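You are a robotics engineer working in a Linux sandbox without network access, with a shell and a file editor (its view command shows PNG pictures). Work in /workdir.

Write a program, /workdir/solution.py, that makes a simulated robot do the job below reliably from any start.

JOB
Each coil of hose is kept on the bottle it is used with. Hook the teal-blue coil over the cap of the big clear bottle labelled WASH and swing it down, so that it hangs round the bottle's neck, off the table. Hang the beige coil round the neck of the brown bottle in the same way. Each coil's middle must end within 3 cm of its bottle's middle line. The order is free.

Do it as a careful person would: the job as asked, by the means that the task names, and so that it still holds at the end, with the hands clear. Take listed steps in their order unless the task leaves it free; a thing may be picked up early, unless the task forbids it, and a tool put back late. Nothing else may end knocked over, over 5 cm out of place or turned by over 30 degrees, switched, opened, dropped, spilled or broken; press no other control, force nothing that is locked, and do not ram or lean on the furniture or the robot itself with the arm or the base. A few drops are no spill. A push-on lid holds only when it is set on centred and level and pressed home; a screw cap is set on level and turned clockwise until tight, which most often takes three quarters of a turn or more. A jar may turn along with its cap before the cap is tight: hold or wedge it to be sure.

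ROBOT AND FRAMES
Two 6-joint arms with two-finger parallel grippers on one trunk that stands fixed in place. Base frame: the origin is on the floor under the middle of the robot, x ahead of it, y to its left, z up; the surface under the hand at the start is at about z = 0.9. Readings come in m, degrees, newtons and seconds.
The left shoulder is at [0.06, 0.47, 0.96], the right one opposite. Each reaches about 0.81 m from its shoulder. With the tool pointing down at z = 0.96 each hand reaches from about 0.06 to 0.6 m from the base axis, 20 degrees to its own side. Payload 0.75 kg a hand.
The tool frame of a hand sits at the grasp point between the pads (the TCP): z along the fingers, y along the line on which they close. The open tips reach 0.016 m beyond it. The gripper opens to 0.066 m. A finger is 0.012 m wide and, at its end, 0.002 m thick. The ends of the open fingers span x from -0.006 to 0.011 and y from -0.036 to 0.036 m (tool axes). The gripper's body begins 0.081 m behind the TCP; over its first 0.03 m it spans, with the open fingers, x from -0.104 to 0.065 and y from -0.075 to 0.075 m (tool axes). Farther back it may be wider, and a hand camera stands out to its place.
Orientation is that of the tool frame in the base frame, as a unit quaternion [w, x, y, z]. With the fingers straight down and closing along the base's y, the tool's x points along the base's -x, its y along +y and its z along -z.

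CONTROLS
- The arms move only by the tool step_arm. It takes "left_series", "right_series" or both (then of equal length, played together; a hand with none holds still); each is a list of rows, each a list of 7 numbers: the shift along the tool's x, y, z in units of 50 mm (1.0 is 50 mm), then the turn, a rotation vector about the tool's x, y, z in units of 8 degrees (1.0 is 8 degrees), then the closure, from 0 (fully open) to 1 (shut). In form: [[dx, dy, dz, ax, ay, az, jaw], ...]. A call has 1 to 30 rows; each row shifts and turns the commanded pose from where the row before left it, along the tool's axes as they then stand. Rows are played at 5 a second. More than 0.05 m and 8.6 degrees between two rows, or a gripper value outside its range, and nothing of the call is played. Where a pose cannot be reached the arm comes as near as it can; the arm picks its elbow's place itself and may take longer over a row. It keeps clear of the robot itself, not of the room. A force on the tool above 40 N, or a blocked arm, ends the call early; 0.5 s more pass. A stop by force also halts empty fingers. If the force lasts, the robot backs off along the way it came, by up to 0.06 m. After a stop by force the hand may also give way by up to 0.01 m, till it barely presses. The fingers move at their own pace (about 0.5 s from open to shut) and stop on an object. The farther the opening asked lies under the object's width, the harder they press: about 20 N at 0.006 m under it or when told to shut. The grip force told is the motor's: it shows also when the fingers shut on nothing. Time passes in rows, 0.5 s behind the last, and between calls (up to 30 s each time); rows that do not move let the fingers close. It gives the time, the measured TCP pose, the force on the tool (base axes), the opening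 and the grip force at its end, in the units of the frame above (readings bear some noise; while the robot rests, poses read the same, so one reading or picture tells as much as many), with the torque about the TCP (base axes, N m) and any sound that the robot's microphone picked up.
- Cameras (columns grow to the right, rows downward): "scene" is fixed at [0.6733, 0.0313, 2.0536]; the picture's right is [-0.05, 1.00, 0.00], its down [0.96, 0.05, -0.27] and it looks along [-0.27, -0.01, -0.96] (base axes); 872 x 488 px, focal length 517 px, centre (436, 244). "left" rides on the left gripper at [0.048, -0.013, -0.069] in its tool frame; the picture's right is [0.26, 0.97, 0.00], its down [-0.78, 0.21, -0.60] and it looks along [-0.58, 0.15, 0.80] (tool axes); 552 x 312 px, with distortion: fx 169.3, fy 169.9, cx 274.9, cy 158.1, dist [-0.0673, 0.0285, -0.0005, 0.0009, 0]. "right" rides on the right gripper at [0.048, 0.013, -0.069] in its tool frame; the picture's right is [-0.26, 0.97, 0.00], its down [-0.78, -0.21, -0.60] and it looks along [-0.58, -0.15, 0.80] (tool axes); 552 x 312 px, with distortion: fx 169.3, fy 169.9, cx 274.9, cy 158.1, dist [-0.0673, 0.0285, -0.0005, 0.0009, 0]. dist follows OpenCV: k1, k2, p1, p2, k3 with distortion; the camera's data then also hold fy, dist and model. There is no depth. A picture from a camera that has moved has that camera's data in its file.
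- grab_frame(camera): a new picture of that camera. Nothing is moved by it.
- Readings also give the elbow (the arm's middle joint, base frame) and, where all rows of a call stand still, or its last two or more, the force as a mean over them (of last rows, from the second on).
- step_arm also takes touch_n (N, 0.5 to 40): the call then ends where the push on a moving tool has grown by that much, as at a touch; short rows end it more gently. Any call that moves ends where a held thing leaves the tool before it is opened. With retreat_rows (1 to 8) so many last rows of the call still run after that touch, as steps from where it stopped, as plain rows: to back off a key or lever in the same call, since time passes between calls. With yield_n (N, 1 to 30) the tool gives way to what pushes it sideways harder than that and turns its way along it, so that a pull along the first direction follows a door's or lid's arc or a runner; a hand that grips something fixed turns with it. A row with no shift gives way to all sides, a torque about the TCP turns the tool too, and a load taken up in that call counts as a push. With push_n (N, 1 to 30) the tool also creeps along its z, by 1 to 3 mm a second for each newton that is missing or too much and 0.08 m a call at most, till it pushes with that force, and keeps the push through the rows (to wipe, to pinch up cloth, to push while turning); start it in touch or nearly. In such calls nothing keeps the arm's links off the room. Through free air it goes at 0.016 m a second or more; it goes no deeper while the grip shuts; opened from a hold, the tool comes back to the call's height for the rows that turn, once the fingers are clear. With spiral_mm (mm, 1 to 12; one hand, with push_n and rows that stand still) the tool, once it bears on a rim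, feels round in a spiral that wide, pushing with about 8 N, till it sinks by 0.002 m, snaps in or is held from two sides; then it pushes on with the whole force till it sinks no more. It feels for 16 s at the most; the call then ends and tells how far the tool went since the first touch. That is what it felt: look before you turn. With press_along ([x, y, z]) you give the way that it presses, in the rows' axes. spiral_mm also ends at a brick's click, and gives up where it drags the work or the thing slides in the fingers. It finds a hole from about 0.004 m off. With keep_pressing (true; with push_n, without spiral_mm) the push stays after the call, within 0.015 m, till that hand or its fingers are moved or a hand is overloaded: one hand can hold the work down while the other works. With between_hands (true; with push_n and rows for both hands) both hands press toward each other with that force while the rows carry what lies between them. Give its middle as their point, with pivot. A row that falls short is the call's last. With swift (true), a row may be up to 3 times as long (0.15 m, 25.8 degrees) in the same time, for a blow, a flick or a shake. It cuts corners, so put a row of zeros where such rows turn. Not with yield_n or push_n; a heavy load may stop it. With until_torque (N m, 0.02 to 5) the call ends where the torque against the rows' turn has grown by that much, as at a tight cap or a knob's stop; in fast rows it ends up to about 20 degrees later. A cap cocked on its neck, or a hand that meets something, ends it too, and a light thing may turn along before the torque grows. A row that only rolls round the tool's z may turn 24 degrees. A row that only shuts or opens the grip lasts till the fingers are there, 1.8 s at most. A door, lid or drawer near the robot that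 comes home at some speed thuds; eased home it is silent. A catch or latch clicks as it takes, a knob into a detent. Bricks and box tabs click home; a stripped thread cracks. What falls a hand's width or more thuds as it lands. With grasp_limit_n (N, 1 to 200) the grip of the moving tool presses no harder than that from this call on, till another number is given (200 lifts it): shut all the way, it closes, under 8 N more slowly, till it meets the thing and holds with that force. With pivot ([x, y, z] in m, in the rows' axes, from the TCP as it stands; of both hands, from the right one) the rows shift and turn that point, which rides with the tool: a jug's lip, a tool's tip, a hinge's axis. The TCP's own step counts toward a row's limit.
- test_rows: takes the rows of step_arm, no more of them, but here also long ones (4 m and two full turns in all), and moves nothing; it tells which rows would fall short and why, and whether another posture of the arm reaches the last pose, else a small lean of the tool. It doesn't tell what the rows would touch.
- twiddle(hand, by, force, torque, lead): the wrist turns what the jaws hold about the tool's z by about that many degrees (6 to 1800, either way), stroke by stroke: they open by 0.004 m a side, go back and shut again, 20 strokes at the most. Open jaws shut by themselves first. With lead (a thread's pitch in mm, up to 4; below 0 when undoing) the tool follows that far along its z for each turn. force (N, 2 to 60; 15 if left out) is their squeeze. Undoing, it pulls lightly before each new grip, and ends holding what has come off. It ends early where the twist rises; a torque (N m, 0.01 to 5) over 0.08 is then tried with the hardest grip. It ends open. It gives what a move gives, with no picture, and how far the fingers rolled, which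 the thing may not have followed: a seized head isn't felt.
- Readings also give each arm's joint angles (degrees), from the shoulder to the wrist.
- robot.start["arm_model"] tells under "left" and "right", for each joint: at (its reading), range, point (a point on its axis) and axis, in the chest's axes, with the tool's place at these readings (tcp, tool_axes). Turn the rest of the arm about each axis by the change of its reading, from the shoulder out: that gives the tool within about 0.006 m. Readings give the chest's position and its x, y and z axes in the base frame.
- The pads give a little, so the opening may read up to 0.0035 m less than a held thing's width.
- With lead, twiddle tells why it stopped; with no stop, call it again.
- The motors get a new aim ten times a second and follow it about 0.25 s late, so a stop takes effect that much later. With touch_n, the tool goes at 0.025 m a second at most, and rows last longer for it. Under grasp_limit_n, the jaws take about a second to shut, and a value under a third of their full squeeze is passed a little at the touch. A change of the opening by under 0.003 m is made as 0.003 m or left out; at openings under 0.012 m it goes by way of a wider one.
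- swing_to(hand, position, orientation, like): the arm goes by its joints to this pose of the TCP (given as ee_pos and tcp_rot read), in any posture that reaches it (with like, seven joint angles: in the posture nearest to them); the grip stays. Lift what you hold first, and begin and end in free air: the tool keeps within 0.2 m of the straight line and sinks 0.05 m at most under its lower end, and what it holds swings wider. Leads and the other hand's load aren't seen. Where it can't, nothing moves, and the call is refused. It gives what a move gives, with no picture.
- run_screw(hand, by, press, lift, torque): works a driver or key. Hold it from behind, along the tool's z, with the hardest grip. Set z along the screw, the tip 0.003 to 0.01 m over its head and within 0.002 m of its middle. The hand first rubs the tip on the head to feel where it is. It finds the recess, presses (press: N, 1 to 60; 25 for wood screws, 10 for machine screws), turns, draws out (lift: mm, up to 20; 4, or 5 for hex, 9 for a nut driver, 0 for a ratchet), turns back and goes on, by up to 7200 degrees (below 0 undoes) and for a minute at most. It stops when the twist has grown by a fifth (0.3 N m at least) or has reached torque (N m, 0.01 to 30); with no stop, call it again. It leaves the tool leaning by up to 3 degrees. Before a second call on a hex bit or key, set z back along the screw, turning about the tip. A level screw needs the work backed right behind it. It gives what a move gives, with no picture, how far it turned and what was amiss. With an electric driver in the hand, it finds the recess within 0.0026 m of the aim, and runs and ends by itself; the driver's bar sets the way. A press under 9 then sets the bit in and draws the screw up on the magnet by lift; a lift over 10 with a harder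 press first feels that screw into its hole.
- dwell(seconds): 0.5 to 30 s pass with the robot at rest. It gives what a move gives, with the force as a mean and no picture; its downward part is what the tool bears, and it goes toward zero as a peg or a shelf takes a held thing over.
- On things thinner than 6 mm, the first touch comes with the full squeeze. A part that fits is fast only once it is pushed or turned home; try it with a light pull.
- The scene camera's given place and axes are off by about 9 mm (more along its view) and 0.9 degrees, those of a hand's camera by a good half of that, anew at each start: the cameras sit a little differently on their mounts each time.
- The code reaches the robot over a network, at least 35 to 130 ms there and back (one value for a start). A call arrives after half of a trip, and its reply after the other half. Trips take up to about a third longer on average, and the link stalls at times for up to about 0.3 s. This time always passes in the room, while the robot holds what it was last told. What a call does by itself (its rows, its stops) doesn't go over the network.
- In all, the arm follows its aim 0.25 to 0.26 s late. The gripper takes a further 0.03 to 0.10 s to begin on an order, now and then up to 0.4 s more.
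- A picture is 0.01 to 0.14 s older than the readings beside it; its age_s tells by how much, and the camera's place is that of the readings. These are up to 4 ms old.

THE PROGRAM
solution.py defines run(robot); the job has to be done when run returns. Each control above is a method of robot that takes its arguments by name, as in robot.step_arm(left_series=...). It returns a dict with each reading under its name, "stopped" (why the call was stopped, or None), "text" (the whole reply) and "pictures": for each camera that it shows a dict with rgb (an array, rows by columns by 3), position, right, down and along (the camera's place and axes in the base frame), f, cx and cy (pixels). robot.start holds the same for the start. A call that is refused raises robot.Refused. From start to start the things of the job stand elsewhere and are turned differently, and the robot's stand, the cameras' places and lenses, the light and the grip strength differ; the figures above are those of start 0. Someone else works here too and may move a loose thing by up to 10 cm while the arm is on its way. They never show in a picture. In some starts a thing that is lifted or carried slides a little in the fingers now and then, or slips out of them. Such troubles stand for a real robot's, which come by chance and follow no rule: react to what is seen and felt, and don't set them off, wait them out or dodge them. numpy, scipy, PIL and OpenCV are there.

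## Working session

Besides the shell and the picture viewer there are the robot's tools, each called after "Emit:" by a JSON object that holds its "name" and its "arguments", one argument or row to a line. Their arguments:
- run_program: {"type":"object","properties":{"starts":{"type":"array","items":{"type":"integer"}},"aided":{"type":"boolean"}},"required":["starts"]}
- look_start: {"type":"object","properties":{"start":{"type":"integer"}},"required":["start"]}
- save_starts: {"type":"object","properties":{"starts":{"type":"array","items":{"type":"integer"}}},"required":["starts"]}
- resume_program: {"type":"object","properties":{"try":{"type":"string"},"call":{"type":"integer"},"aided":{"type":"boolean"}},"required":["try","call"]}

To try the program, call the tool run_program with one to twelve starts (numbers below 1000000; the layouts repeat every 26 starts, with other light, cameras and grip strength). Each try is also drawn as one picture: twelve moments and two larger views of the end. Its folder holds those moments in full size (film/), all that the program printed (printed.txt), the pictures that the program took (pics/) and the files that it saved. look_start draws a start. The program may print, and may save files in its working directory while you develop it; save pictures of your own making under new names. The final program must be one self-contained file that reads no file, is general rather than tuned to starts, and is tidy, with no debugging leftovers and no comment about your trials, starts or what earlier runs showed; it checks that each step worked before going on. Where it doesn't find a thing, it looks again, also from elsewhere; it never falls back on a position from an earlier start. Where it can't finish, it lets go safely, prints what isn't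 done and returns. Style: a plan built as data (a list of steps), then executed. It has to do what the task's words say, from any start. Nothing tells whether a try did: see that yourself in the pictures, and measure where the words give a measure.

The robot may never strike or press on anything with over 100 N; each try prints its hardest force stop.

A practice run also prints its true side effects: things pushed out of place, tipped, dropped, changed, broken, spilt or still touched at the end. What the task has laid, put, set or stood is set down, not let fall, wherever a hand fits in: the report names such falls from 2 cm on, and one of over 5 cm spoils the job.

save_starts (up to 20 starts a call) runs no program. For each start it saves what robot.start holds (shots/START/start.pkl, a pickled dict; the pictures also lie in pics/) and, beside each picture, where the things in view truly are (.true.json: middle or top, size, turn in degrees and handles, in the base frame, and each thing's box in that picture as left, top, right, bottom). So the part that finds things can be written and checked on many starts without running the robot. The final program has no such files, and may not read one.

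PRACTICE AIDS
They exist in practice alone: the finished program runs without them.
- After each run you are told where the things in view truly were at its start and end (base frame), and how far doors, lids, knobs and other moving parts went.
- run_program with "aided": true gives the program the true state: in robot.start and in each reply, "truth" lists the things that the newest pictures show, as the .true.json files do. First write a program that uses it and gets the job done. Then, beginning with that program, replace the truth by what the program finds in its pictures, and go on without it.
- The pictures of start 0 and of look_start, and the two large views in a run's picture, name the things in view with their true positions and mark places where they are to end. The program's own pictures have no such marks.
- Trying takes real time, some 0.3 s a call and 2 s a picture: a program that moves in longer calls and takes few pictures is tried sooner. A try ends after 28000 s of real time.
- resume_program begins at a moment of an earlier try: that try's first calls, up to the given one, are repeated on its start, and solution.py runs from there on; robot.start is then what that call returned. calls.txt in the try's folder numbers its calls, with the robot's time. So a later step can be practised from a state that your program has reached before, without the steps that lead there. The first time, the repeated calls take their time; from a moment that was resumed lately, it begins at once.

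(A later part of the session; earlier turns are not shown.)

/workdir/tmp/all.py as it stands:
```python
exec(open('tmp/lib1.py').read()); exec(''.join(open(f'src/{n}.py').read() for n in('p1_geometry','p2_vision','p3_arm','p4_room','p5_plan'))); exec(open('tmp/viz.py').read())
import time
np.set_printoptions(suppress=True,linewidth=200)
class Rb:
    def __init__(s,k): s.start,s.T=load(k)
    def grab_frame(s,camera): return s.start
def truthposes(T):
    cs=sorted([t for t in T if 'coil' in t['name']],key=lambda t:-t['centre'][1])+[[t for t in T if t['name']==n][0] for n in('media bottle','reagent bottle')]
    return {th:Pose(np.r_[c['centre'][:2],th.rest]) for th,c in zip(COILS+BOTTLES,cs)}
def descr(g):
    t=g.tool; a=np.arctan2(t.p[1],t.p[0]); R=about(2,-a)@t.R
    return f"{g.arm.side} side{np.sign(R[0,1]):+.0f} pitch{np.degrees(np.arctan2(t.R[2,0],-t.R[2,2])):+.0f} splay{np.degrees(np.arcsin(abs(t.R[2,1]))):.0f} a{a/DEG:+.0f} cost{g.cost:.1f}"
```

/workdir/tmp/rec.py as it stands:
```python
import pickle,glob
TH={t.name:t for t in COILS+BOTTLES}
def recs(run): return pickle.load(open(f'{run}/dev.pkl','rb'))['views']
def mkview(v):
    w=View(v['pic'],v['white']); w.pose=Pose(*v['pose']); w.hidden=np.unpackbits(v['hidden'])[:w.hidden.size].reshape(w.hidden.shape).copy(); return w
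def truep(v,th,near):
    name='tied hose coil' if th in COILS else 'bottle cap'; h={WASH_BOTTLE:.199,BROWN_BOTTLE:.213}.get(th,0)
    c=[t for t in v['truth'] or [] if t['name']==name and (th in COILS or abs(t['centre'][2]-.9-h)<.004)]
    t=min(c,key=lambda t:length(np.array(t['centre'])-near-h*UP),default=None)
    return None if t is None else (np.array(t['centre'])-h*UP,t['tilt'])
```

```bash
cd /workdir && cat tmp/v3.py; cat src/dev.py; cat build.sh
```

```text
exec(open('tmp/all.py').read()); exec(open('tmp/rec.py').read())
import sys,collections
D=collections.defaultdict(list); rng=np.random.default_rng(0)
for run in sys.argv[1:]:
    last={}; cache_={}
    for v in recs(run):
        th=TH[v['thing']]
        if v['tag']!='locate': continue
        hand=v['pic']['rgb'].shape[1]!=872 or 'dist' in v['pic']
        if th in last and (th in BOTTLES or last[th].p[2]<.92 or last[th].p[2]>1):
            w=mkview(v); p=last[th]
            if v['seen'] is None or length(v['seen'][0]-p.p)<.025:
                a=rng.uniform(0,6.28)
                for tag,q in (('here',p),('moved',p.shifted(rng.uniform(.05,.1)*np.array([np.cos(a),np.sin(a),0])))):
                    m=q.carry(th.marks)
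                    if w.share_shown(m)>.9: D[th.name,hand,tag,v['seen'] is None and tag=='here'].append(w.sample(w.likeness(th.parts[-1][1]),w.project(m)).mean())
        if v['seen'] is not None and not hand: last[th]=Pose(*v['seen'])
for k in sorted(D): print(k,len(D[k]),np.percentile(D[k],[0,5,50,90,100]).round(2), 'below',np.mean(np.array(D[k])<.2).round(2))


# ================= development harness
import pickle, time, traceback, json
np.set_printoptions(suppress=True, linewidth=250)
_LOG = open("dev.txt", "w")
_S = dict(n=0, truth=None, job=None, views=[], calls=[], t=0)
def _p(*a): print(*a, file=_LOG, flush=True)
def _mm(v): return np.round(np.asarray(v) * 1000, 1).tolist()
def _true(thing, near):
    name = {TEAL_COIL: "tied hose coil", BEIGE_COIL: "tied hose coil", WASH_BOTTLE: "bottle cap", BROWN_BOTTLE: "bottle cap"}[thing]
    c = [t for t in _S["truth"] or [] if t["name"] == name]
    return min(c, key=lambda t: length(np.array(t["centre"]) - near), default=None)
def _err(thing, pose):
    p = pose.p + {WASH_BOTTLE: 0.199, BROWN_BOTTLE: 0.213}.get(thing, 0) * pose.axis
    t = _true(thing, p)
    return f"at {np.round(p, 3).tolist()} lean {pose.lean / DEG:.1f}" + (f" ERR {_mm(p - t['centre'])} truetilt {t['tilt']}" if t else "")
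class _Robot:
    def __init__(s, r): s.r = r; s.start = r.start; s.Refused = r.Refused
    def grab_frame(s, camera):
        o = s.r.grab_frame(camera=camera); _S["truth"] = o.get("truth") or _S["truth"]; _S["pic"] = o["pictures"][camera]; _S["n"] += 1; _S["cam"] = camera
        return o
    def step_arm(s, **k):
        o = s.r.step_arm(**k); h = list(k)[0].split("_")[0]; _S["t"] = o["time_s"]
        a = [x for x in _S["job"].arms if x.side == h][0]
        _S["calls"].append(dict(side=h, rows=k[h + "_series"], aim=a.aim.copy(), heading=a.heading.copy(), r={x: y for x, y in o.items() if x not in ("pictures", "truth")}))
        ex = [l for l in o["text"].split("\n") if not l.startswith(("left_", "right_", "chest", "time", "left joints allow", "right joints allow"))]
        _p(f"      call {h} t={o['time_s']} rows={len(k[h + '_series'])} p={o[h + '_ee_pos']} F={length(o[h + '_wrist_force']):.0f} gap={o[h + '_finger_gap']}", ex or "")
        return o
_fit0, _locate0, _mih0, _move0, _survey0, _cg0, _cs0, _aim0, _level0 = fit, locate, measure_in_hand, Arm.move, Room.survey, choose_grasp, choose_swing, Room._aim_scene_camera, Arm.level
def _rec(view, thing, pose, tag):
    _S["views"].append(dict(n=_S["n"], cam=_S["cam"], pic=_S["pic"], pose=(view.pose.p, view.pose.R), white=view.tint, hidden=np.packbits(view.hidden), thing=thing.name,
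                            seen=None if pose is None else (pose.p, pose.R), tag=tag, truth=_S["truth"], t=_S["t"]))
def fit(view, thing, pose, slack):
    o = _fit0(view, thing, pose, slack); _S.setdefault("fits", []).append(o); return o
def _best():
    f = max(_S.get("fits") or [None], key=lambda f: f.score if f else 0); _S["fits"] = []
    return (f"score {f.score:.2f} (sup {f.support:.2f} shown {f.shown:.2f} n {f.count})" if f else "nofit")
def locate(view, thing, guess, slack, elsewhere=()):
    _S["fits"] = []; o = _locate0(view, thing, guess, slack, elsewhere); b = _best(); _rec(view, thing, o and o.pose, "locate")
    if _S["cam"] != "scene" or o is None or guess is None or length(o.pose.p - guess.p) > 0.012:
        _p(f"    pic{_S['n']} {_S['cam']} {thing.name}: {b}", _err(thing, o.pose) if o is not None else "NOT FOUND")
    return o
def measure_in_hand(arm, view):
    _S["fits"] = []; h0 = arm.held; hid = arm.sight(arm.opening).hidden; coil = arm.load
    try: return _mih0(arm, view)
    finally:
        v = copy(view); v.hidden = hid; _rec(v, coil, arm.tool @ arm.held, "hand")
        _p(f"    pic{_S['n']} in hand: {_best()} {_err(coil, arm.tool @ arm.held)} change {_mm(arm.held.p - h0.p)} {np.round(turn_vector(h0.R.T @ arm.held.R) / DEG, 1)} pinch {_mm((arm.held.inverse() @ Pose(PINCH)).p)}")
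def _aim(s, view, thing, pose):
    _S["fits"] = []; r0 = s.scene_turn; o = _aim0(s, view, thing, pose)
    _p(f"    pic{_S['n']} scene aim by {thing.name}: {o} {_best()} turn {np.round(turn_vector(s.scene_turn @ r0.T) / DEG, 2)}")
    return o
def _level(s, seen, rest):
    o = _level0(s, seen, rest); _p(f"      level -> skew {np.round(turn_vector(s.skew) / DEG, 1)} lift {s.lift * 1000:.1f}"); return o
def _move(s, path, pace=1.0, tolerance=0.004):
    try: _move0(s, path, pace, tolerance)
    finally: _p(f"     move miss {_mm(s.tool.p - s.tool_at(path[-1]).p)} q {np.round(s.joints / DEG)}")
def choose_grasp(room, coil, bottle):
    g = _cg0(room, coil, bottle); t = g.tool; a = np.arctan2(t.p[1], t.p[0]); R = about(2, -a) @ t.R
    _p(f"    grasp {g.arm.side} side{np.sign(R[0,1]):+.0f} pitch{np.degrees(np.arctan2(t.R[2,0],-t.R[2,2])):+.0f} splay{np.degrees(np.arcsin(abs(t.R[2,1]))):.0f} a{a/DEG:+.0f} cost{g.cost:.1f} hangs {g.hangs}")
    return g
def choose_swing(room, arm, held, bottle, start, step=10):
    sw, c = _cs0(room, arm, held, bottle, start, step)
    if step == 10: _p(f"    swing cost {c:.1f} tilt {sw[0].lean / DEG:.0f} up {(sw[0].R.T @ UP)[:2].round(2)} off {length(sw.p[3, :2]) * 1000:.0f}")
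    return sw, c
def _rel(job, bottle):
    a = job.arm
    if a.load and _S["truth"] and bottle in job.room.poses:
        c = (a.tool @ a.held).p; b = job.room.poses[bottle].p + {WASH_BOTTLE: 0.199, BROWN_BOTTLE: 0.213}[bottle] * UP
        tc, tb = _true(a.load, c), _true(bottle, b)
        if tc and tb: _p(f"    REL believed {_mm(c - b)} true {_mm(np.subtract(tc['centre'], tb['centre']))} RELERR {_mm(c - b - np.subtract(tc['centre'], tb['centre']))} aimed {job.room.aimed} in_view {bottle in job.room.in_view}")
_lu0 = Job._line_up
def _lu(s, bottle, needed):
    try: return _lu0(s, bottle, needed)
    finally: _rel(s, bottle)
Job._line_up = _lu
Room._aim_scene_camera, Arm.move, Arm.level = _aim, _move, _level
SNAP = False
def _snap(job, bottle, tag):
    job.room.robot.grab_frame(camera="scene"); b = job.room.poses[bottle].p; tc = _true(TEAL_COIL, b + 0.15 * UP)
    tb = [t for t in _S["truth"] or [] if t["name"] == ("media bottle" if bottle is WASH_BOTTLE else "reagent bottle")]
    if tc and tb:
        sw = job.swing[SEATED]; ex = unit(sw.R[:, 0] * [1, 1, 0]); d = np.subtract(tc["centre"], tb[0]["centre"])
        _p(f"    SNAP {tag} {bottle.name} along {d @ ex * 1000:.0f} aside {d @ np.cross(UP, ex) * 1000:.0f} z {tc['centre'][2] * 1000 - 900:.0f} tilt {tc['tilt']} | plan {sw.p @ ex * 1000:.0f} z {sw.p[2] * 1000:.0f} tilt {sw.lean / DEG:.0f} | bottle {tb[0]['centre']}")
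def _wrap(f):
    def g(job, coil=None, bottle=None):
        _S["step"] = (f.__name__, coil and coil.name[:4]) if coil else _S.get("step"); _S.get("pre", lambda *a: 0)(job, coil, bottle)
        _p(f"== {f.__name__} {coil.name if coil else ''} t={_S['t']} cpu={time.process_time() - _S['c0']:.0f}")
        try:
            o = f(job, coil, bottle)
            if f.__name__ == "hook": _rel(job, bottle)
            if f.__name__ in ("swing_down", "let_go") and SNAP: _snap(job, bottle, f.__name__)
            return o
        except Setback as e: _p("!! SETBACK", e); raise
    g.__name__ = f.__name__
    return g
for _n, _f in list(vars(Job).items()):
    if callable(_f) and not _n.startswith("_") and _n != "remedy": setattr(Job, _n, _wrap(_f))
TAKE, HANG, FINISH = (tuple(getattr(Job, f.__name__) for f in x) for x in (TAKE, HANG, FINISH))
_init0, _run0 = Job.__init__, run
def _init(s, robot): _init0(s, robot); _S["job"] = s; _p("mounts", [_mm(a.eye.pose.p - a.given_mount.p) for a in s.arms])
Job.__init__ = _init
def run(robot):
    _S["c0"] = time.process_time()
    try: _run0(_Robot(robot))
    except Exception: traceback.print_exc(); _p(traceback.format_exc())
    pickle.dump(dict(views=_S["views"], calls=_S["calls"]), open("dev.pkl", "wb"))
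#!/bin/sh
cd /workdir
cat src/p1_geometry.py src/p2_vision.py src/p3_arm.py src/p4_room.py src/p5_plan.py src/p6_job.py > solution.py
[ "$1" = dev ] && cat src/dev.py >> solution.py
[ -n "$2" ] && cat "$2" >> solution.py
python -m py_compile solution.py && wc -l solution.py
```

```bash
cd /workdir && sed -n 520,1000p solution.py
```

```text
    return max((seen for seen in found if seen.score > SURE), key=lambda seen: seen.score, default=None)


# ---------------------------------------------------------------- the arm

UPPER_ARM, FOREARM, HAND = 0.3058, 0.3, 0.1997
FLANGE = np.array([[0.0, 0, 1], [0, 1, 0], [-1, 0, 0]])
JOINT_LOW = np.array([-125, -60, 24, -165, 12, -167]) * DEG
JOINT_HIGH = np.array([125, 78, 150, 165, 120, 167]) * DEG
JOINT_SPARE = 6 * DEG                                          # how far past these a joint can still go
JOINT_LAG = np.array([0.25, 0.6, 0.35, 0.2, 0.2, 0.2]) * DEG    # how far friction keeps a joint behind its aim
FULL_OPENING = 0.066
WALL_WIDTHS = (0.004, 0.03)                                    # openings that mean a coil's wall is held

# A finger's sections in the tool frame: z, least and greatest x, inner and outer face from the pad.
FINGER = np.array([(0.0165, -0.0015, 0.0082, 0.0, 0.001), (0.004, -0.006, 0.011, 0.001, 0.0065),
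                   (-0.008, -0.01, 0.013, 0.002, 0.012), (-0.02, -0.014, 0.016, 0.003, 0.017),
                   (-0.032, -0.018, 0.022, 0.004, 0.023), (-0.044, -0.022, 0.027, 0.005, 0.025),
                   (-0.056, -0.026, 0.028, 0.005, 0.026), (-0.068, -0.028, 0.028, 0.005, 0.027)])
# The rest of the hand as balls: x, y, z and radius.
HAND_BALLS = np.vstack([grid([-0.033, 0, 0.033], np.linspace(-0.075, 0.075, 7), [-0.081], [0]),
                        grid([-0.033, 0.033], [-0.075, 0.075], [-0.112], [0]),
                        grid([-0.105], [-0.022, 0.022], [-0.0955], [0]),
                        grid([-0.115], [-0.022, 0.022], [-0.131], [0]),
                        grid([0.054], [-0.012, 0.012], [-0.078, -0.1], [0.015]),
                        [(-0.088, 0, -0.122, 0.028), (-0.05, 0, -0.125, 0.025),
                         (0, 0, -0.13, 0.04), (0, 0, -0.165, 0.04)]])
# The arm as balls: the share of the way from wrist (0) over elbow (1) to shoulder (2), and radius.
ARM_BALLS = np.array([(0, 0.045), (0.15, 0.045), (0.3, 0.045), (0.45, 0.04), (0.6, 0.035), (0.75, 0.04),
                      (0.88, 0.05), (1, 0.05), (1.3, 0.05)])
FINGER_POINTS = 10 * len(FINGER)


def finger_points(opening, side):
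    return np.array([(x, side * (opening / 2 + y), z) for z, low, high, inner, outer in FINGER
                     for x, y in ((low, inner), (high, inner), (low, outer), (high, outer), ((low + high) / 2, outer))])


@cache
def hand_balls(opening):
    fingers = np.vstack([finger_points(opening, side) for side in (-1, 1)])
    return np.vstack([np.c_[fingers, np.zeros(len(fingers))], HAND_BALLS])


def finger_outline(eye):
    """Points and outward normals along the edges of the open fingers, seen from `eye` in the tool frame."""
    points, normals = [], []
    for side in (-1, 1):
        upper, lower = np.array([0.0082, side * 0.0332, 0.0164]), np.array([-0.0015, side * 0.0327, 0.0156])
        for start, edge, share in ((upper, 0.028 * np.array([0.2, side * 0.44, -1]), np.linspace(0.06, 1, 20)),
                                   (upper, lower - upper, np.linspace(0.25, 0.75, 6)),
                                   (lower, 0.04 * np.array([-0.343, side * 0.09, -1]), np.linspace(0.06, 1, 20))):
            normal = unit(np.cross(edge, start - eye))
            normal *= np.sign(normal @ (start - [0, side * 0.037, -0.004]))
            points.extend(start + share[:, None] * edge)
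            normals.extend([normal] * len(share))
    return np.array(points), np.array(normals)


def true_mount(view):
    """The hand camera's pose on the tool, from a picture of the open fingers posed in the tool frame."""
    def measure(at, reach):
        points, normals = finger_outline((at.inverse() @ view.pose).p)
        points, normals = at.carry(points), normals @ at.R.T
        return points, normals, view.pixel_size(points), *view.edges(points, normals, DARK, reach)

    moves = shifts(*[np.linspace(-0.016, 0.016, 13)] * 3)
    score = filling(view, DARK, *finger_outline(view.pose.p), moves, 0.0025)
    fingers = settle(measure, moves[np.argmax(score - 200 * np.sum(moves.p ** 2, 1))],
                     [0.01] * 3 + [0.007] * 3, (10, 10, 6, 4, 3, 3))
    return fingers.pose.inverse() @ view.pose if fingers.support > 0.6 else view.pose


class Arm:
    """One arm with its gripper and camera. Tool poses are best guesses of the truth: the readings,
    put right by what the camera has last shown of their tilt and height."""

    def __init__(self, robot, side):
        self.robot, self.side, self.reading = robot, side, robot.start
        self.shoulder = np.add(robot.start["chest position"], robot.start["arm_model"][side]["point"][1])
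        self.skew, self.lift = np.eye(3), 0.0
        self.home = self.aim = self.joints
        self.heading = np.zeros(6)
        self.asked_opening = FULL_OPENING
        self.load = None    # the coil in the hand
        self.held = None    # its pose in the tool frame, with its x axis toward the fingers
        self.eye = View(robot.start["pictures"][side])
        self.given_mount = self.eye.pose = self.read_tool.inverse() @ self.eye.pose
        self.eye.pose = true_mount(self.eye)

    @property
    def read_tool(self):
        w, x, y, z = self.reading[f"{self.side}_tcp_rot"]
        return Pose(np.array(self.reading[f"{self.side}_ee_pos"]), Rotation.from_quat([x, y, z, w]).as_matrix())

    @property
    def tool(self):
        return self._put_right(self.read_tool)

    @property
    def joints(self):
        return self.joints_for(self.tool)

    @property
    def opening(self):
        return round(self.reading[f"{self.side}_finger_gap"], 3)

    @property
    def grips_wall(self):
        return self.asked_opening == 0 and WALL_WIDTHS[0] < self.opening < WALL_WIDTHS[1]

    def hold(self, load, held):
        self.load, self.held = load, held

    def _put_right(self, read):
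        return Pose(read.p + self.lift * UP, read.R @ self.skew)

    def _chain(self, joints):
        q = np.moveaxis(joints, -1, 0)
        upper = about(2, q[0]) @ about(1, q[1] - np.pi / 2)
        fore = upper @ about(1, q[2])
        hand = fore @ about(0, q[3]) @ about(1, q[4]) @ about(0, q[5])
        elbow = self.shoulder + UPPER_ARM * upper[..., 0]
        wrist = elbow + FOREARM * fore[..., 0]
        return elbow, wrist, Pose(wrist + HAND * hand[..., 0], hand @ FLANGE)

    def tool_at(self, joints):
        return self._put_right(self._chain(joints)[2])

    def joints_for(self, tool):
        """Elbow-up joint angles; a pose out of reach gives a straight elbow."""
        axes = tool.R @ self.skew.T
        x, y, z = np.moveaxis(tool.p - self.lift * UP - HAND * axes[..., 2] - self.shoulder, -1, 0)
        out = np.hypot(x, y)
        yaw = np.arctan2(y, x)
        bend = np.arccos(np.clip((out ** 2 + z ** 2 - UPPER_ARM ** 2 - FOREARM ** 2) / (2 * UPPER_ARM * FOREARM), -1, 1))
        lean = np.arctan2(out, z) - np.arctan2(FOREARM * np.sin(bend), UPPER_ARM + FOREARM * np.cos(bend))
        m = np.swapaxes(about(2, yaw) @ about(1, lean + bend - np.pi / 2), -1, -2) @ axes @ FLANGE.T
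        return np.stack([yaw, lean, bend, np.arctan2(m[..., 1, 0], -m[..., 2, 0]),
                         np.arccos(np.clip(m[..., 0, 0], -1, 1)), np.arctan2(m[..., 0, 1], m[..., 0, 2])], -1)

    def balls(self, joints, opening, held=None):
        """Centres and radii of balls that stand for the fingers, the hand, a held coil and the arm, in this order."""
        elbow, wrist, read = self._chain(joints)
        hand = hand_balls(opening)
        if held is not None:
            hand = np.vstack([hand, np.c_[held.carry(COIL_LINE), np.full(len(COIL_LINE), 0.011)]])
        share = ARM_BALLS[:, :1]
        links = (wrist[..., None, :] + np.minimum(share, 1) * (elbow - wrist)[..., None, :]
                 + np.maximum(share - 1, 0) * (self.shoulder - elbow)[..., None, :])
        return np.concatenate([self._put_right(read).carry(hand[:, :3]), links], -2), np.r_[hand[:, 3], ARM_BALLS[:, 1]]

    def sight(self, opening, held=None):
        """The hand camera in the tool frame, with what the fingers and a held coil cover."""
        view = copy(self.eye)
        view.hidden = np.zeros_like(view.hidden)
        for side in (-1, 1):
            points = finger_points(opening, side)
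            for first in range(0, len(points) - 5, 5):
                view.hide(points[first:first + 10], 3)
        if held is not None:
            view.hide_coil(held)
        return view

    def view(self):
        view = View(self.robot.grab_frame(camera=self.side)["pictures"][self.side], self.eye.tint)
        view.pose = self._put_right(view.pose @ self.given_mount.inverse()) @ self.eye.pose
        view.hidden = self.sight(self.opening, self.held).hidden
        return view

    def level(self, seen, rest):
        """Learn the readings' tilt and height from a thing that stands upright at the height `rest`.
        Gives the thing's pose as it follows from them."""
        tool, fix = self.tool, turn_between(seen.axis, UP)
        place = tool.p + fix @ (seen.p - tool.p)
        self.skew = self.skew @ tool.R.T @ fix @ tool.R
        self.lift += rest - place[2]
        return Pose(np.r_[place[:2], rest])

    def _play(self, rows):
        jaw = 1 - self.asked_opening / FULL_OPENING
        for first in range(0, len(rows), 30):
            series = [[*map(float, row), jaw] for row in rows[first:first + 30]]
            self.reading = self.robot.step_arm(**{f"{self.side}_series": series})
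            if self.reading["stopped"] or "out of reach" in self.reading["text"]:
                self.aim, self.heading = self.joints, np.zeros(6)
                raise Setback(f"the {self.side} arm ended its move early: {self.reading['stopped'] or 'out of reach'}")
            if self.load and not self.grips_wall:
                raise Setback(f"the {self.load.name} has left the {self.side} hand")

    def set_opening(self, opening):
        self.asked_opening = opening
        self._play(np.zeros((3, 6)))

    def _follow(self, path, pace):
        """Play a joint path, each joint led by its friction in the way that it turns."""
        path = np.vstack([self.joints, path])
        path = np.vstack([np.linspace(a, b, 2 + int(np.abs(b - a).max() / (0.3 * DEG)))
                          for a, b in zip(path[:-1], path[1:])])
        aims = [self.aim]
        for step in np.diff(path, axis=0):
            heading = np.clip(self.heading + step / (0.15 * DEG), -1, 1)
            aims.append(aims[-1] + step + JOINT_LAG * (heading - self.heading))
            self.heading = heading
        aims = np.array(aims)
        aims[:, 2] = np.maximum(aims[:, 2], 8 * DEG)
        tools = self._chain(aims)[2]
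        steps = tools[:-1].inverse() @ tools[1:]
        effort = np.max([np.linalg.norm(steps.p, axis=1) / 0.045, np.linalg.norm(turn_vector(steps.R), axis=1) / (8 * DEG),
                         np.abs(np.diff(aims, axis=0)).max(1) / (10 * DEG)], 0)
        covered = np.r_[0, np.cumsum(effort)]
        time = np.linspace(0, 1, 3 + int(1.5 * covered[-1] / pace))
        aims = np.stack([np.interp(covered[-1] * time ** 2 * (3 - 2 * time), covered, q) for q in aims.T], 1)
        tools = self._chain(aims)[2]
        steps = tools[:-1].inverse() @ tools[1:]
        self.aim = aims[-1]
        self._play(np.c_[steps.p / 0.05, turn_vector(steps.R) / (8 * DEG)])

    def move(self, path, pace=1.0, tolerance=0.004):
        """Follow a joint path, then make up what the soft joints have left of it."""
        goal = self.tool_at(path[-1])
        self._follow(path, pace)
        for _ in range(3):
            if length(self.tool.p - goal.p) < tolerance and angle_between(self.tool, goal) < DEG + 5 * tolerance:
                return
            self._follow(path[-1:], pace)
        if length(self.tool.p - goal.p) > 0.012:
            raise Setback(f"the {self.side} hand does not get to its place")

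    def glide(self, *goals, tolerance=0.002):
        """Take the tool slowly, in straight lines, through these poses."""
        legs = zip((self.tool, *goals[:-1]), goals)
        path = np.vstack([self.joints_for(between(a, b, 6)) for a, b in legs])
        if np.any((path < JOINT_LOW - JOINT_SPARE) | (path > JOINT_HIGH + JOINT_SPARE)):
            raise Setback(f"the {self.side} arm cannot reach the next pose")
        self.move(path, 0.3, tolerance)


# ---------------------------------------------------------------- the room

SCENE_SLACK = (0.01, 0.01, 0.002, 0.02, 0.02, 0.001)
ANCHOR_SLACK = (0.01, 0.01, 0.0005, 0.04, 0.04, 0.001)
HAND_SLACK = (0.012, 0.012, 0.008, 0.06, 0.06, 0.001)
GRIP_SLACK = (0.006, 0.006, 0.006, 0.15, 0.15, 0.001)
PINCH = np.array([0.003, 0.0, 0.006])    # where the pads meet a coil's wall, in the tool frame
SAFE_Z = BENCH_Z + max(bottle.top for bottle in BOTTLES) + 0.025
OPEN_DEPTH = 0.6                         # beyond this, and beyond the job's things, fittings overhang the bench
CLUTTER_HEIGHT, CLUTTER_CELL, CLUTTER_CORNER = 0.09, 0.01, np.array([0.0, -0.8])
TOO_COSTLY = 30.0
MOVED = 0.025                            # a change of place that is more than the cameras' disagreement
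CENTRED = 0.03                           # how far a hung coil's middle may be from its bottle's middle line


def squeeze(gap, margin):
    """The cost of a gap narrower than its margin: mild at first, forbidding near a touch."""
    lack = np.maximum(1 - gap / margin, 0)
    return 4 * lack ** 2 + 1000 * np.maximum(lack - 0.7, 0) ** 2


def standing(thing, seen, tolerance):
    """The upright pose on the bench that a sighting means, or None if it is too tilted or too far off it."""
    place = seen.p + thing.seen_at * (seen.axis - UP)
    if seen.lean < 12 * DEG and abs(place[2] - thing.rest) < tolerance:
        return Pose(np.r_[place[:2], thing.rest])
    return None


def aloft(seen):
    return Pose(seen.p, turn_between(UP, seen.axis))


class Room:
    """What is known of the things on the bench. A coil in a hand belongs to that arm instead."""

    def __init__(self, robot, arms):
        self.robot, self.arms = robot, arms
        self.poses = {}                  # where each was last seen; it stays an obstacle there
        self.lost = {*COILS, *BOTTLES}   # those that have to be looked for
        self.overseen = set()            # those that the scene camera has seen where they now are
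        self.in_view = set()             # those that it saw in its last picture
        self.scene_eye = np.array(robot.start["pictures"]["scene"]["position"])
        self.scene_turn = np.eye(3)      # what makes the scene camera agree with the arm
        self.aimed = False               # whether its last picture has renewed that
        self.depths = None               # least and greatest x of the things as they were first found
        self.mishaps = []                # tool poses at which a step has failed
        self.strange = np.zeros(robot.start["pictures"]["scene"]["rgb"].shape[:2], np.float32)
        self.clutter = np.zeros((100, 160), np.float32)

    def place(self, thing, pose):
        """Note where the thing is. Tells whether that is news."""
        moved = thing not in self.poses or length(pose.p - self.poses[thing].p) > MOVED
        if moved:
            self.overseen.discard(thing)
        self.poses[thing] = pose
        self.lost.discard(thing)
        return moved

    def correct(self, thing, pose):
        """The same for a pose by a hand's camera, with which the scene camera is made to agree."""
        if thing in self.overseen and length(pose.p - self.poses[thing].p) <= MOVED:
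            self._turn_scene_camera(thing, self.poses[thing], pose)
        return self.place(thing, pose)

    def lose(self, thing):
        self.lost.add(thing)
        self.overseen.discard(thing)

    def without(self, thing):
        other = copy(self)
        other.poses = {key: pose for key, pose in self.poses.items() if key is not thing}
        return other

    def seat(self, bottle):
        return self.poses[bottle].shifted((bottle.ledge - COIL_RADIUS * np.sin(HANGING_TILT)) * UP)

    def seats(self, thing):
        return [self.seat(bottle) for bottle in BOTTLES if bottle in self.poses and thing in COILS]

    def hangs(self, coil, bottle):
        if self.lost & {coil, bottle}:
            return False
        offset = self.poses[coil].p - self.seat(bottle).p
        return length(offset[:2]) < CENTRED and abs(offset[2]) < 0.04

    def _locate(self, view, thing, slack):
        """A picture tells little of a thing's distance, so a coil round a neck is always fitted from its seat."""
        guess, seats = self.poses.get(thing), self.seats(thing)
        if guess is not None:
            guess = next((seat for seat in seats if length(seat.p - guess.p) < 0.05), guess)
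        return locate(view, thing, guess, slack, seats)

    def sight(self, thing, view):
        """The thing's pose as a hand camera's view shows it, or None."""
        seen = self._locate(view, thing, HAND_SLACK)
        return seen and seen.pose

    def survey(self, anchor=None):
        """Bring the poses up to date by the scene camera, and give the things that have moved or gone.
        The camera is first put right by a held coil, or by an anchor that a hand camera has just measured."""
        view = View(self.robot.grab_frame(camera="scene")["pictures"]["scene"])
        given_axes = view.pose.R
        view.pose = Pose(self.scene_eye, self.scene_turn @ given_axes)
        carried = {arm.load: arm.tool @ arm.held for arm in self.arms if arm.load}
        known = {anchor: self.poses[anchor]} if anchor else carried
        self._hide_arms(view)
        self.aimed = any(self._aim_scene_camera(view, thing, pose) for thing, pose in known.items())
        view.pose = Pose(self.scene_eye, self.scene_turn @ given_axes)
        if anchor:
            self.poses.update(known)
        self._hide_arms(view)
        for pose in carried.values():
            view.hide_coil(pose)
        self.in_view = set()
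        changed = [thing for thing in BOTTLES + COILS if thing not in known and self._update(view, thing)]
        if self.depths is None and self.poses:
            self.depths = np.percentile([pose.p[0] for pose in self.poses.values()], [0, 100])
        self._map_clutter(view)
        return changed

    def _hide_arms(self, view):
        view.hidden[:] = 0
        ways = np.vstack([np.eye(3), -np.eye(3)])
        for arm in self.arms:
            centres, radii = arm.balls(arm.joints, arm.opening)
            skin, hand = centres[:, None] + radii[:, None, None] * ways, -len(ARM_BALLS)
            for piece in (skin[:FINGER_POINTS], skin[FINGER_POINTS:hand], skin[hand:-1], skin[-2:]):
                view.hide(piece.reshape(-1, 3), 3)

    def _aim_scene_camera(self, view, thing, pose):
        seen = seek(view, thing, pose, 0.04, ANCHOR_SLACK)
        clear = seen.support >= CLEAN and seen.score >= 0.55
        if clear:
            self._turn_scene_camera(thing, seen.pose, pose)
        return clear

    def _turn_scene_camera(self, thing, shown, known):
        """Turn the camera so that it shows the thing at its known pose; all that it has placed goes along."""
        given, true = (at.p + thing.seen_at * at.axis - self.scene_eye for at in (shown, known))
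        fix = turn_between(unit(given), unit(true))
        self.scene_turn = fix @ self.scene_turn
        for other in self.overseen:
            ray = self.poses[other].p + other.seen_at * UP - self.scene_eye
            turned = fix @ ray
            self.poses[other] = self.poses[other].shifted(turned * ray[2] / turned[2] - ray)
        if self.depths is not None:
            self.depths += true[0] - given[0]

    def _update(self, view, thing):
        before = self.poses.get(thing)
        seen = self._locate(view, thing, SCENE_SLACK)
        if seen is None:
            gone = thing in self.overseen and view.rules_out(thing, before)
            if gone:
                self.lose(thing)
            return gone
        pose = standing(thing, seen.pose, 0.02) or aloft(seen.pose)
        if thing in self.overseen and seen.shown < 0.7 and length(pose.p - before.p) < 0.008:
            pose = before
        moved = self.place(thing, pose)
        self.overseen.add(thing)
        self.in_view.add(thing)
        return moved

    def _map_clutter(self, view):
        """Whatever is not bare bench in the scene picture counts as a low obstacle."""
        for thing, pose in self.poses.items():
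            view.hide(pose.carry(np.vstack([ring_points(0.064, 16, z) for z in (-COIL_REST, thing.top)])), 3)
        smooth = cv2.GaussianBlur(view.rgb, (0, 0), 2)
        self.strange = np.where(view.hidden, self.strange, smooth.min(2) < 0.6).astype(np.float32)
        cells = np.stack(np.indices(self.clutter.shape), -1) * CLUTTER_CELL + CLUTTER_CORNER
        taken = view.sample(self.strange, view.project(np.insert(cells, 2, BENCH_Z, axis=2)))
        self.clutter = cv2.GaussianBlur(cv2.dilate(taken, np.ones((3, 3))), (0, 0), 1)

    def clutter_at(self, places):
        cells = (places[..., :2] - CLUTTER_CORNER) / CLUTTER_CELL
        return map_coordinates(self.clutter, np.moveaxis(cells, -1, 0), order=1)

    def hazard(self, arm, joints, opening, held=None, near=()):
        """The cost of how close postures come to things (to those in `near` they are meant to),
        to the fittings over the back of the bench and, with a held coil, to its front edge."""
        centres, radii = arm.balls(joints, opening, held)
        height = centres[..., 2] - radii - BENCH_Z
        fingers, others = np.split(height, [FINGER_POINTS], -1)
        cost = squeeze(np.minimum(fingers.min(-1) + 0.018, others.min(-1)), 0.02)
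        for thing, pose in self.poses.items():
            gap = (thing.distance((centres - pose.p) @ pose.R) - radii).min(-1)
            cost += squeeze(gap, 0.008 if thing in near else 0.035)
        cost += 10 * (self.clutter_at(centres) * ramp(height, CLUTTER_HEIGHT, 0)).max(-1) ** 2
        front, back = (0, 0) if self.depths is None else self.depths
        beyond = np.maximum(centres[..., 0] + radii - max(back, OPEN_DEPTH), 0) * ramp(height + 2 * radii, 0.06, 0.11)
        cost += (beyond.max(-1) / 0.012) ** 2
        if held is not None:
            cost += (np.maximum(front - (arm.tool_at(joints) @ held).p[..., 0], 0) / 0.025) ** 2
        return cost

    def ill_luck(self, tools):
        """The cost of trying again what has failed."""
        return sum(3 * np.exp(-np.sum((tools.p - bad.p) ** 2, -1) / 0.06 ** 2 - 4 * np.sum((tools.R - bad.R) ** 2, (-1, -2)))
                   for bad in self.mishaps)


def measure_in_hand(arm, view):
    """Find how the coil sits in the fingers. Gives the angle by which it has slipped."""
    coil, before, pinch = arm.load, arm.tool @ arm.held, arm.tool @ Pose(PINCH)
    view.hidden = arm.sight(arm.opening).hidden
    turns = turn(grid(np.arange(-42, 43, 7), np.arange(-28, 29, 7), np.arange(-21, 22, 7)) * DEG)
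    best = best_move(view, coil, before, turns_about(pinch.p, before.R @ turns @ before.R.T))
    seen = max((fit(view, coil, pose, GRIP_SLACK) for pose in (before, best)), key=lambda sighting: sighting.score)
    at_wall = (seen.pose.inverse() @ pinch).p
    if seen.support < 0.4 or seen.count < 40 or coil.distance(at_wall) > 0.015:
        raise Setback(f"the {coil.name} does not show in the hand")
    now = seen.pose @ Pose(np.zeros(3), about(2, np.arctan2(at_wall[1], at_wall[0])))
    arm.hold(coil, arm.tool.inverse() @ now)
    view.hide_coil(now)
    return angle_between(before, now)


# ---------------------------------------------------------------- choosing poses and paths

GRASP_OPENING, GRIP_OPENING, RELEASE_GAIN = 0.04, 0.015, 0.008
TIP_GAP = 0.003     # between the fingertips and the bench at a grasp
HOVER = 0.05        # height over the grasp from which the hand goes straight down
LIFT = 0.025        # and to which it lifts the coil straight up
JOINT_EASE = np.array([15, 15, 22, 15, 25, 14]) * DEG
# Grips as side, pitch and splay. Only with the hand's camera uppermost does it see a held coil well.
HANGING_GRIPS = grid([-1, 1], [0, 15, 24, 32, 39], [0]) * [1, DEG, DEG]
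FETCHING_GRIPS = grid([-1, 1], [-48, -40, -30, -15, 0, 15, 30, 39], [0, 10, 20, 30]) * [1, DEG, DEG]
OVER, HOOKED, SWINGING, SEATED = range(4)


def strain(joints):
    """The cost of a posture near the ends of the joints' ranges."""
    spare = np.minimum(joints - JOINT_LOW, JOINT_HIGH - joints)
    return np.sum(4 * np.maximum(1 - spare / JOINT_EASE, 0) ** 2 + 100 * (spare < 0), -1) + 0.15 * joints[..., 3] ** 2


def cheapest(quick_cost, further_cost, chunk=64):
    """Index and sum of the least costs; the further one is worked out only where it can matter."""
    order = np.argsort(quick_cost)
    best, least = order[0], np.inf
    for first in range(0, len(order), chunk):
```

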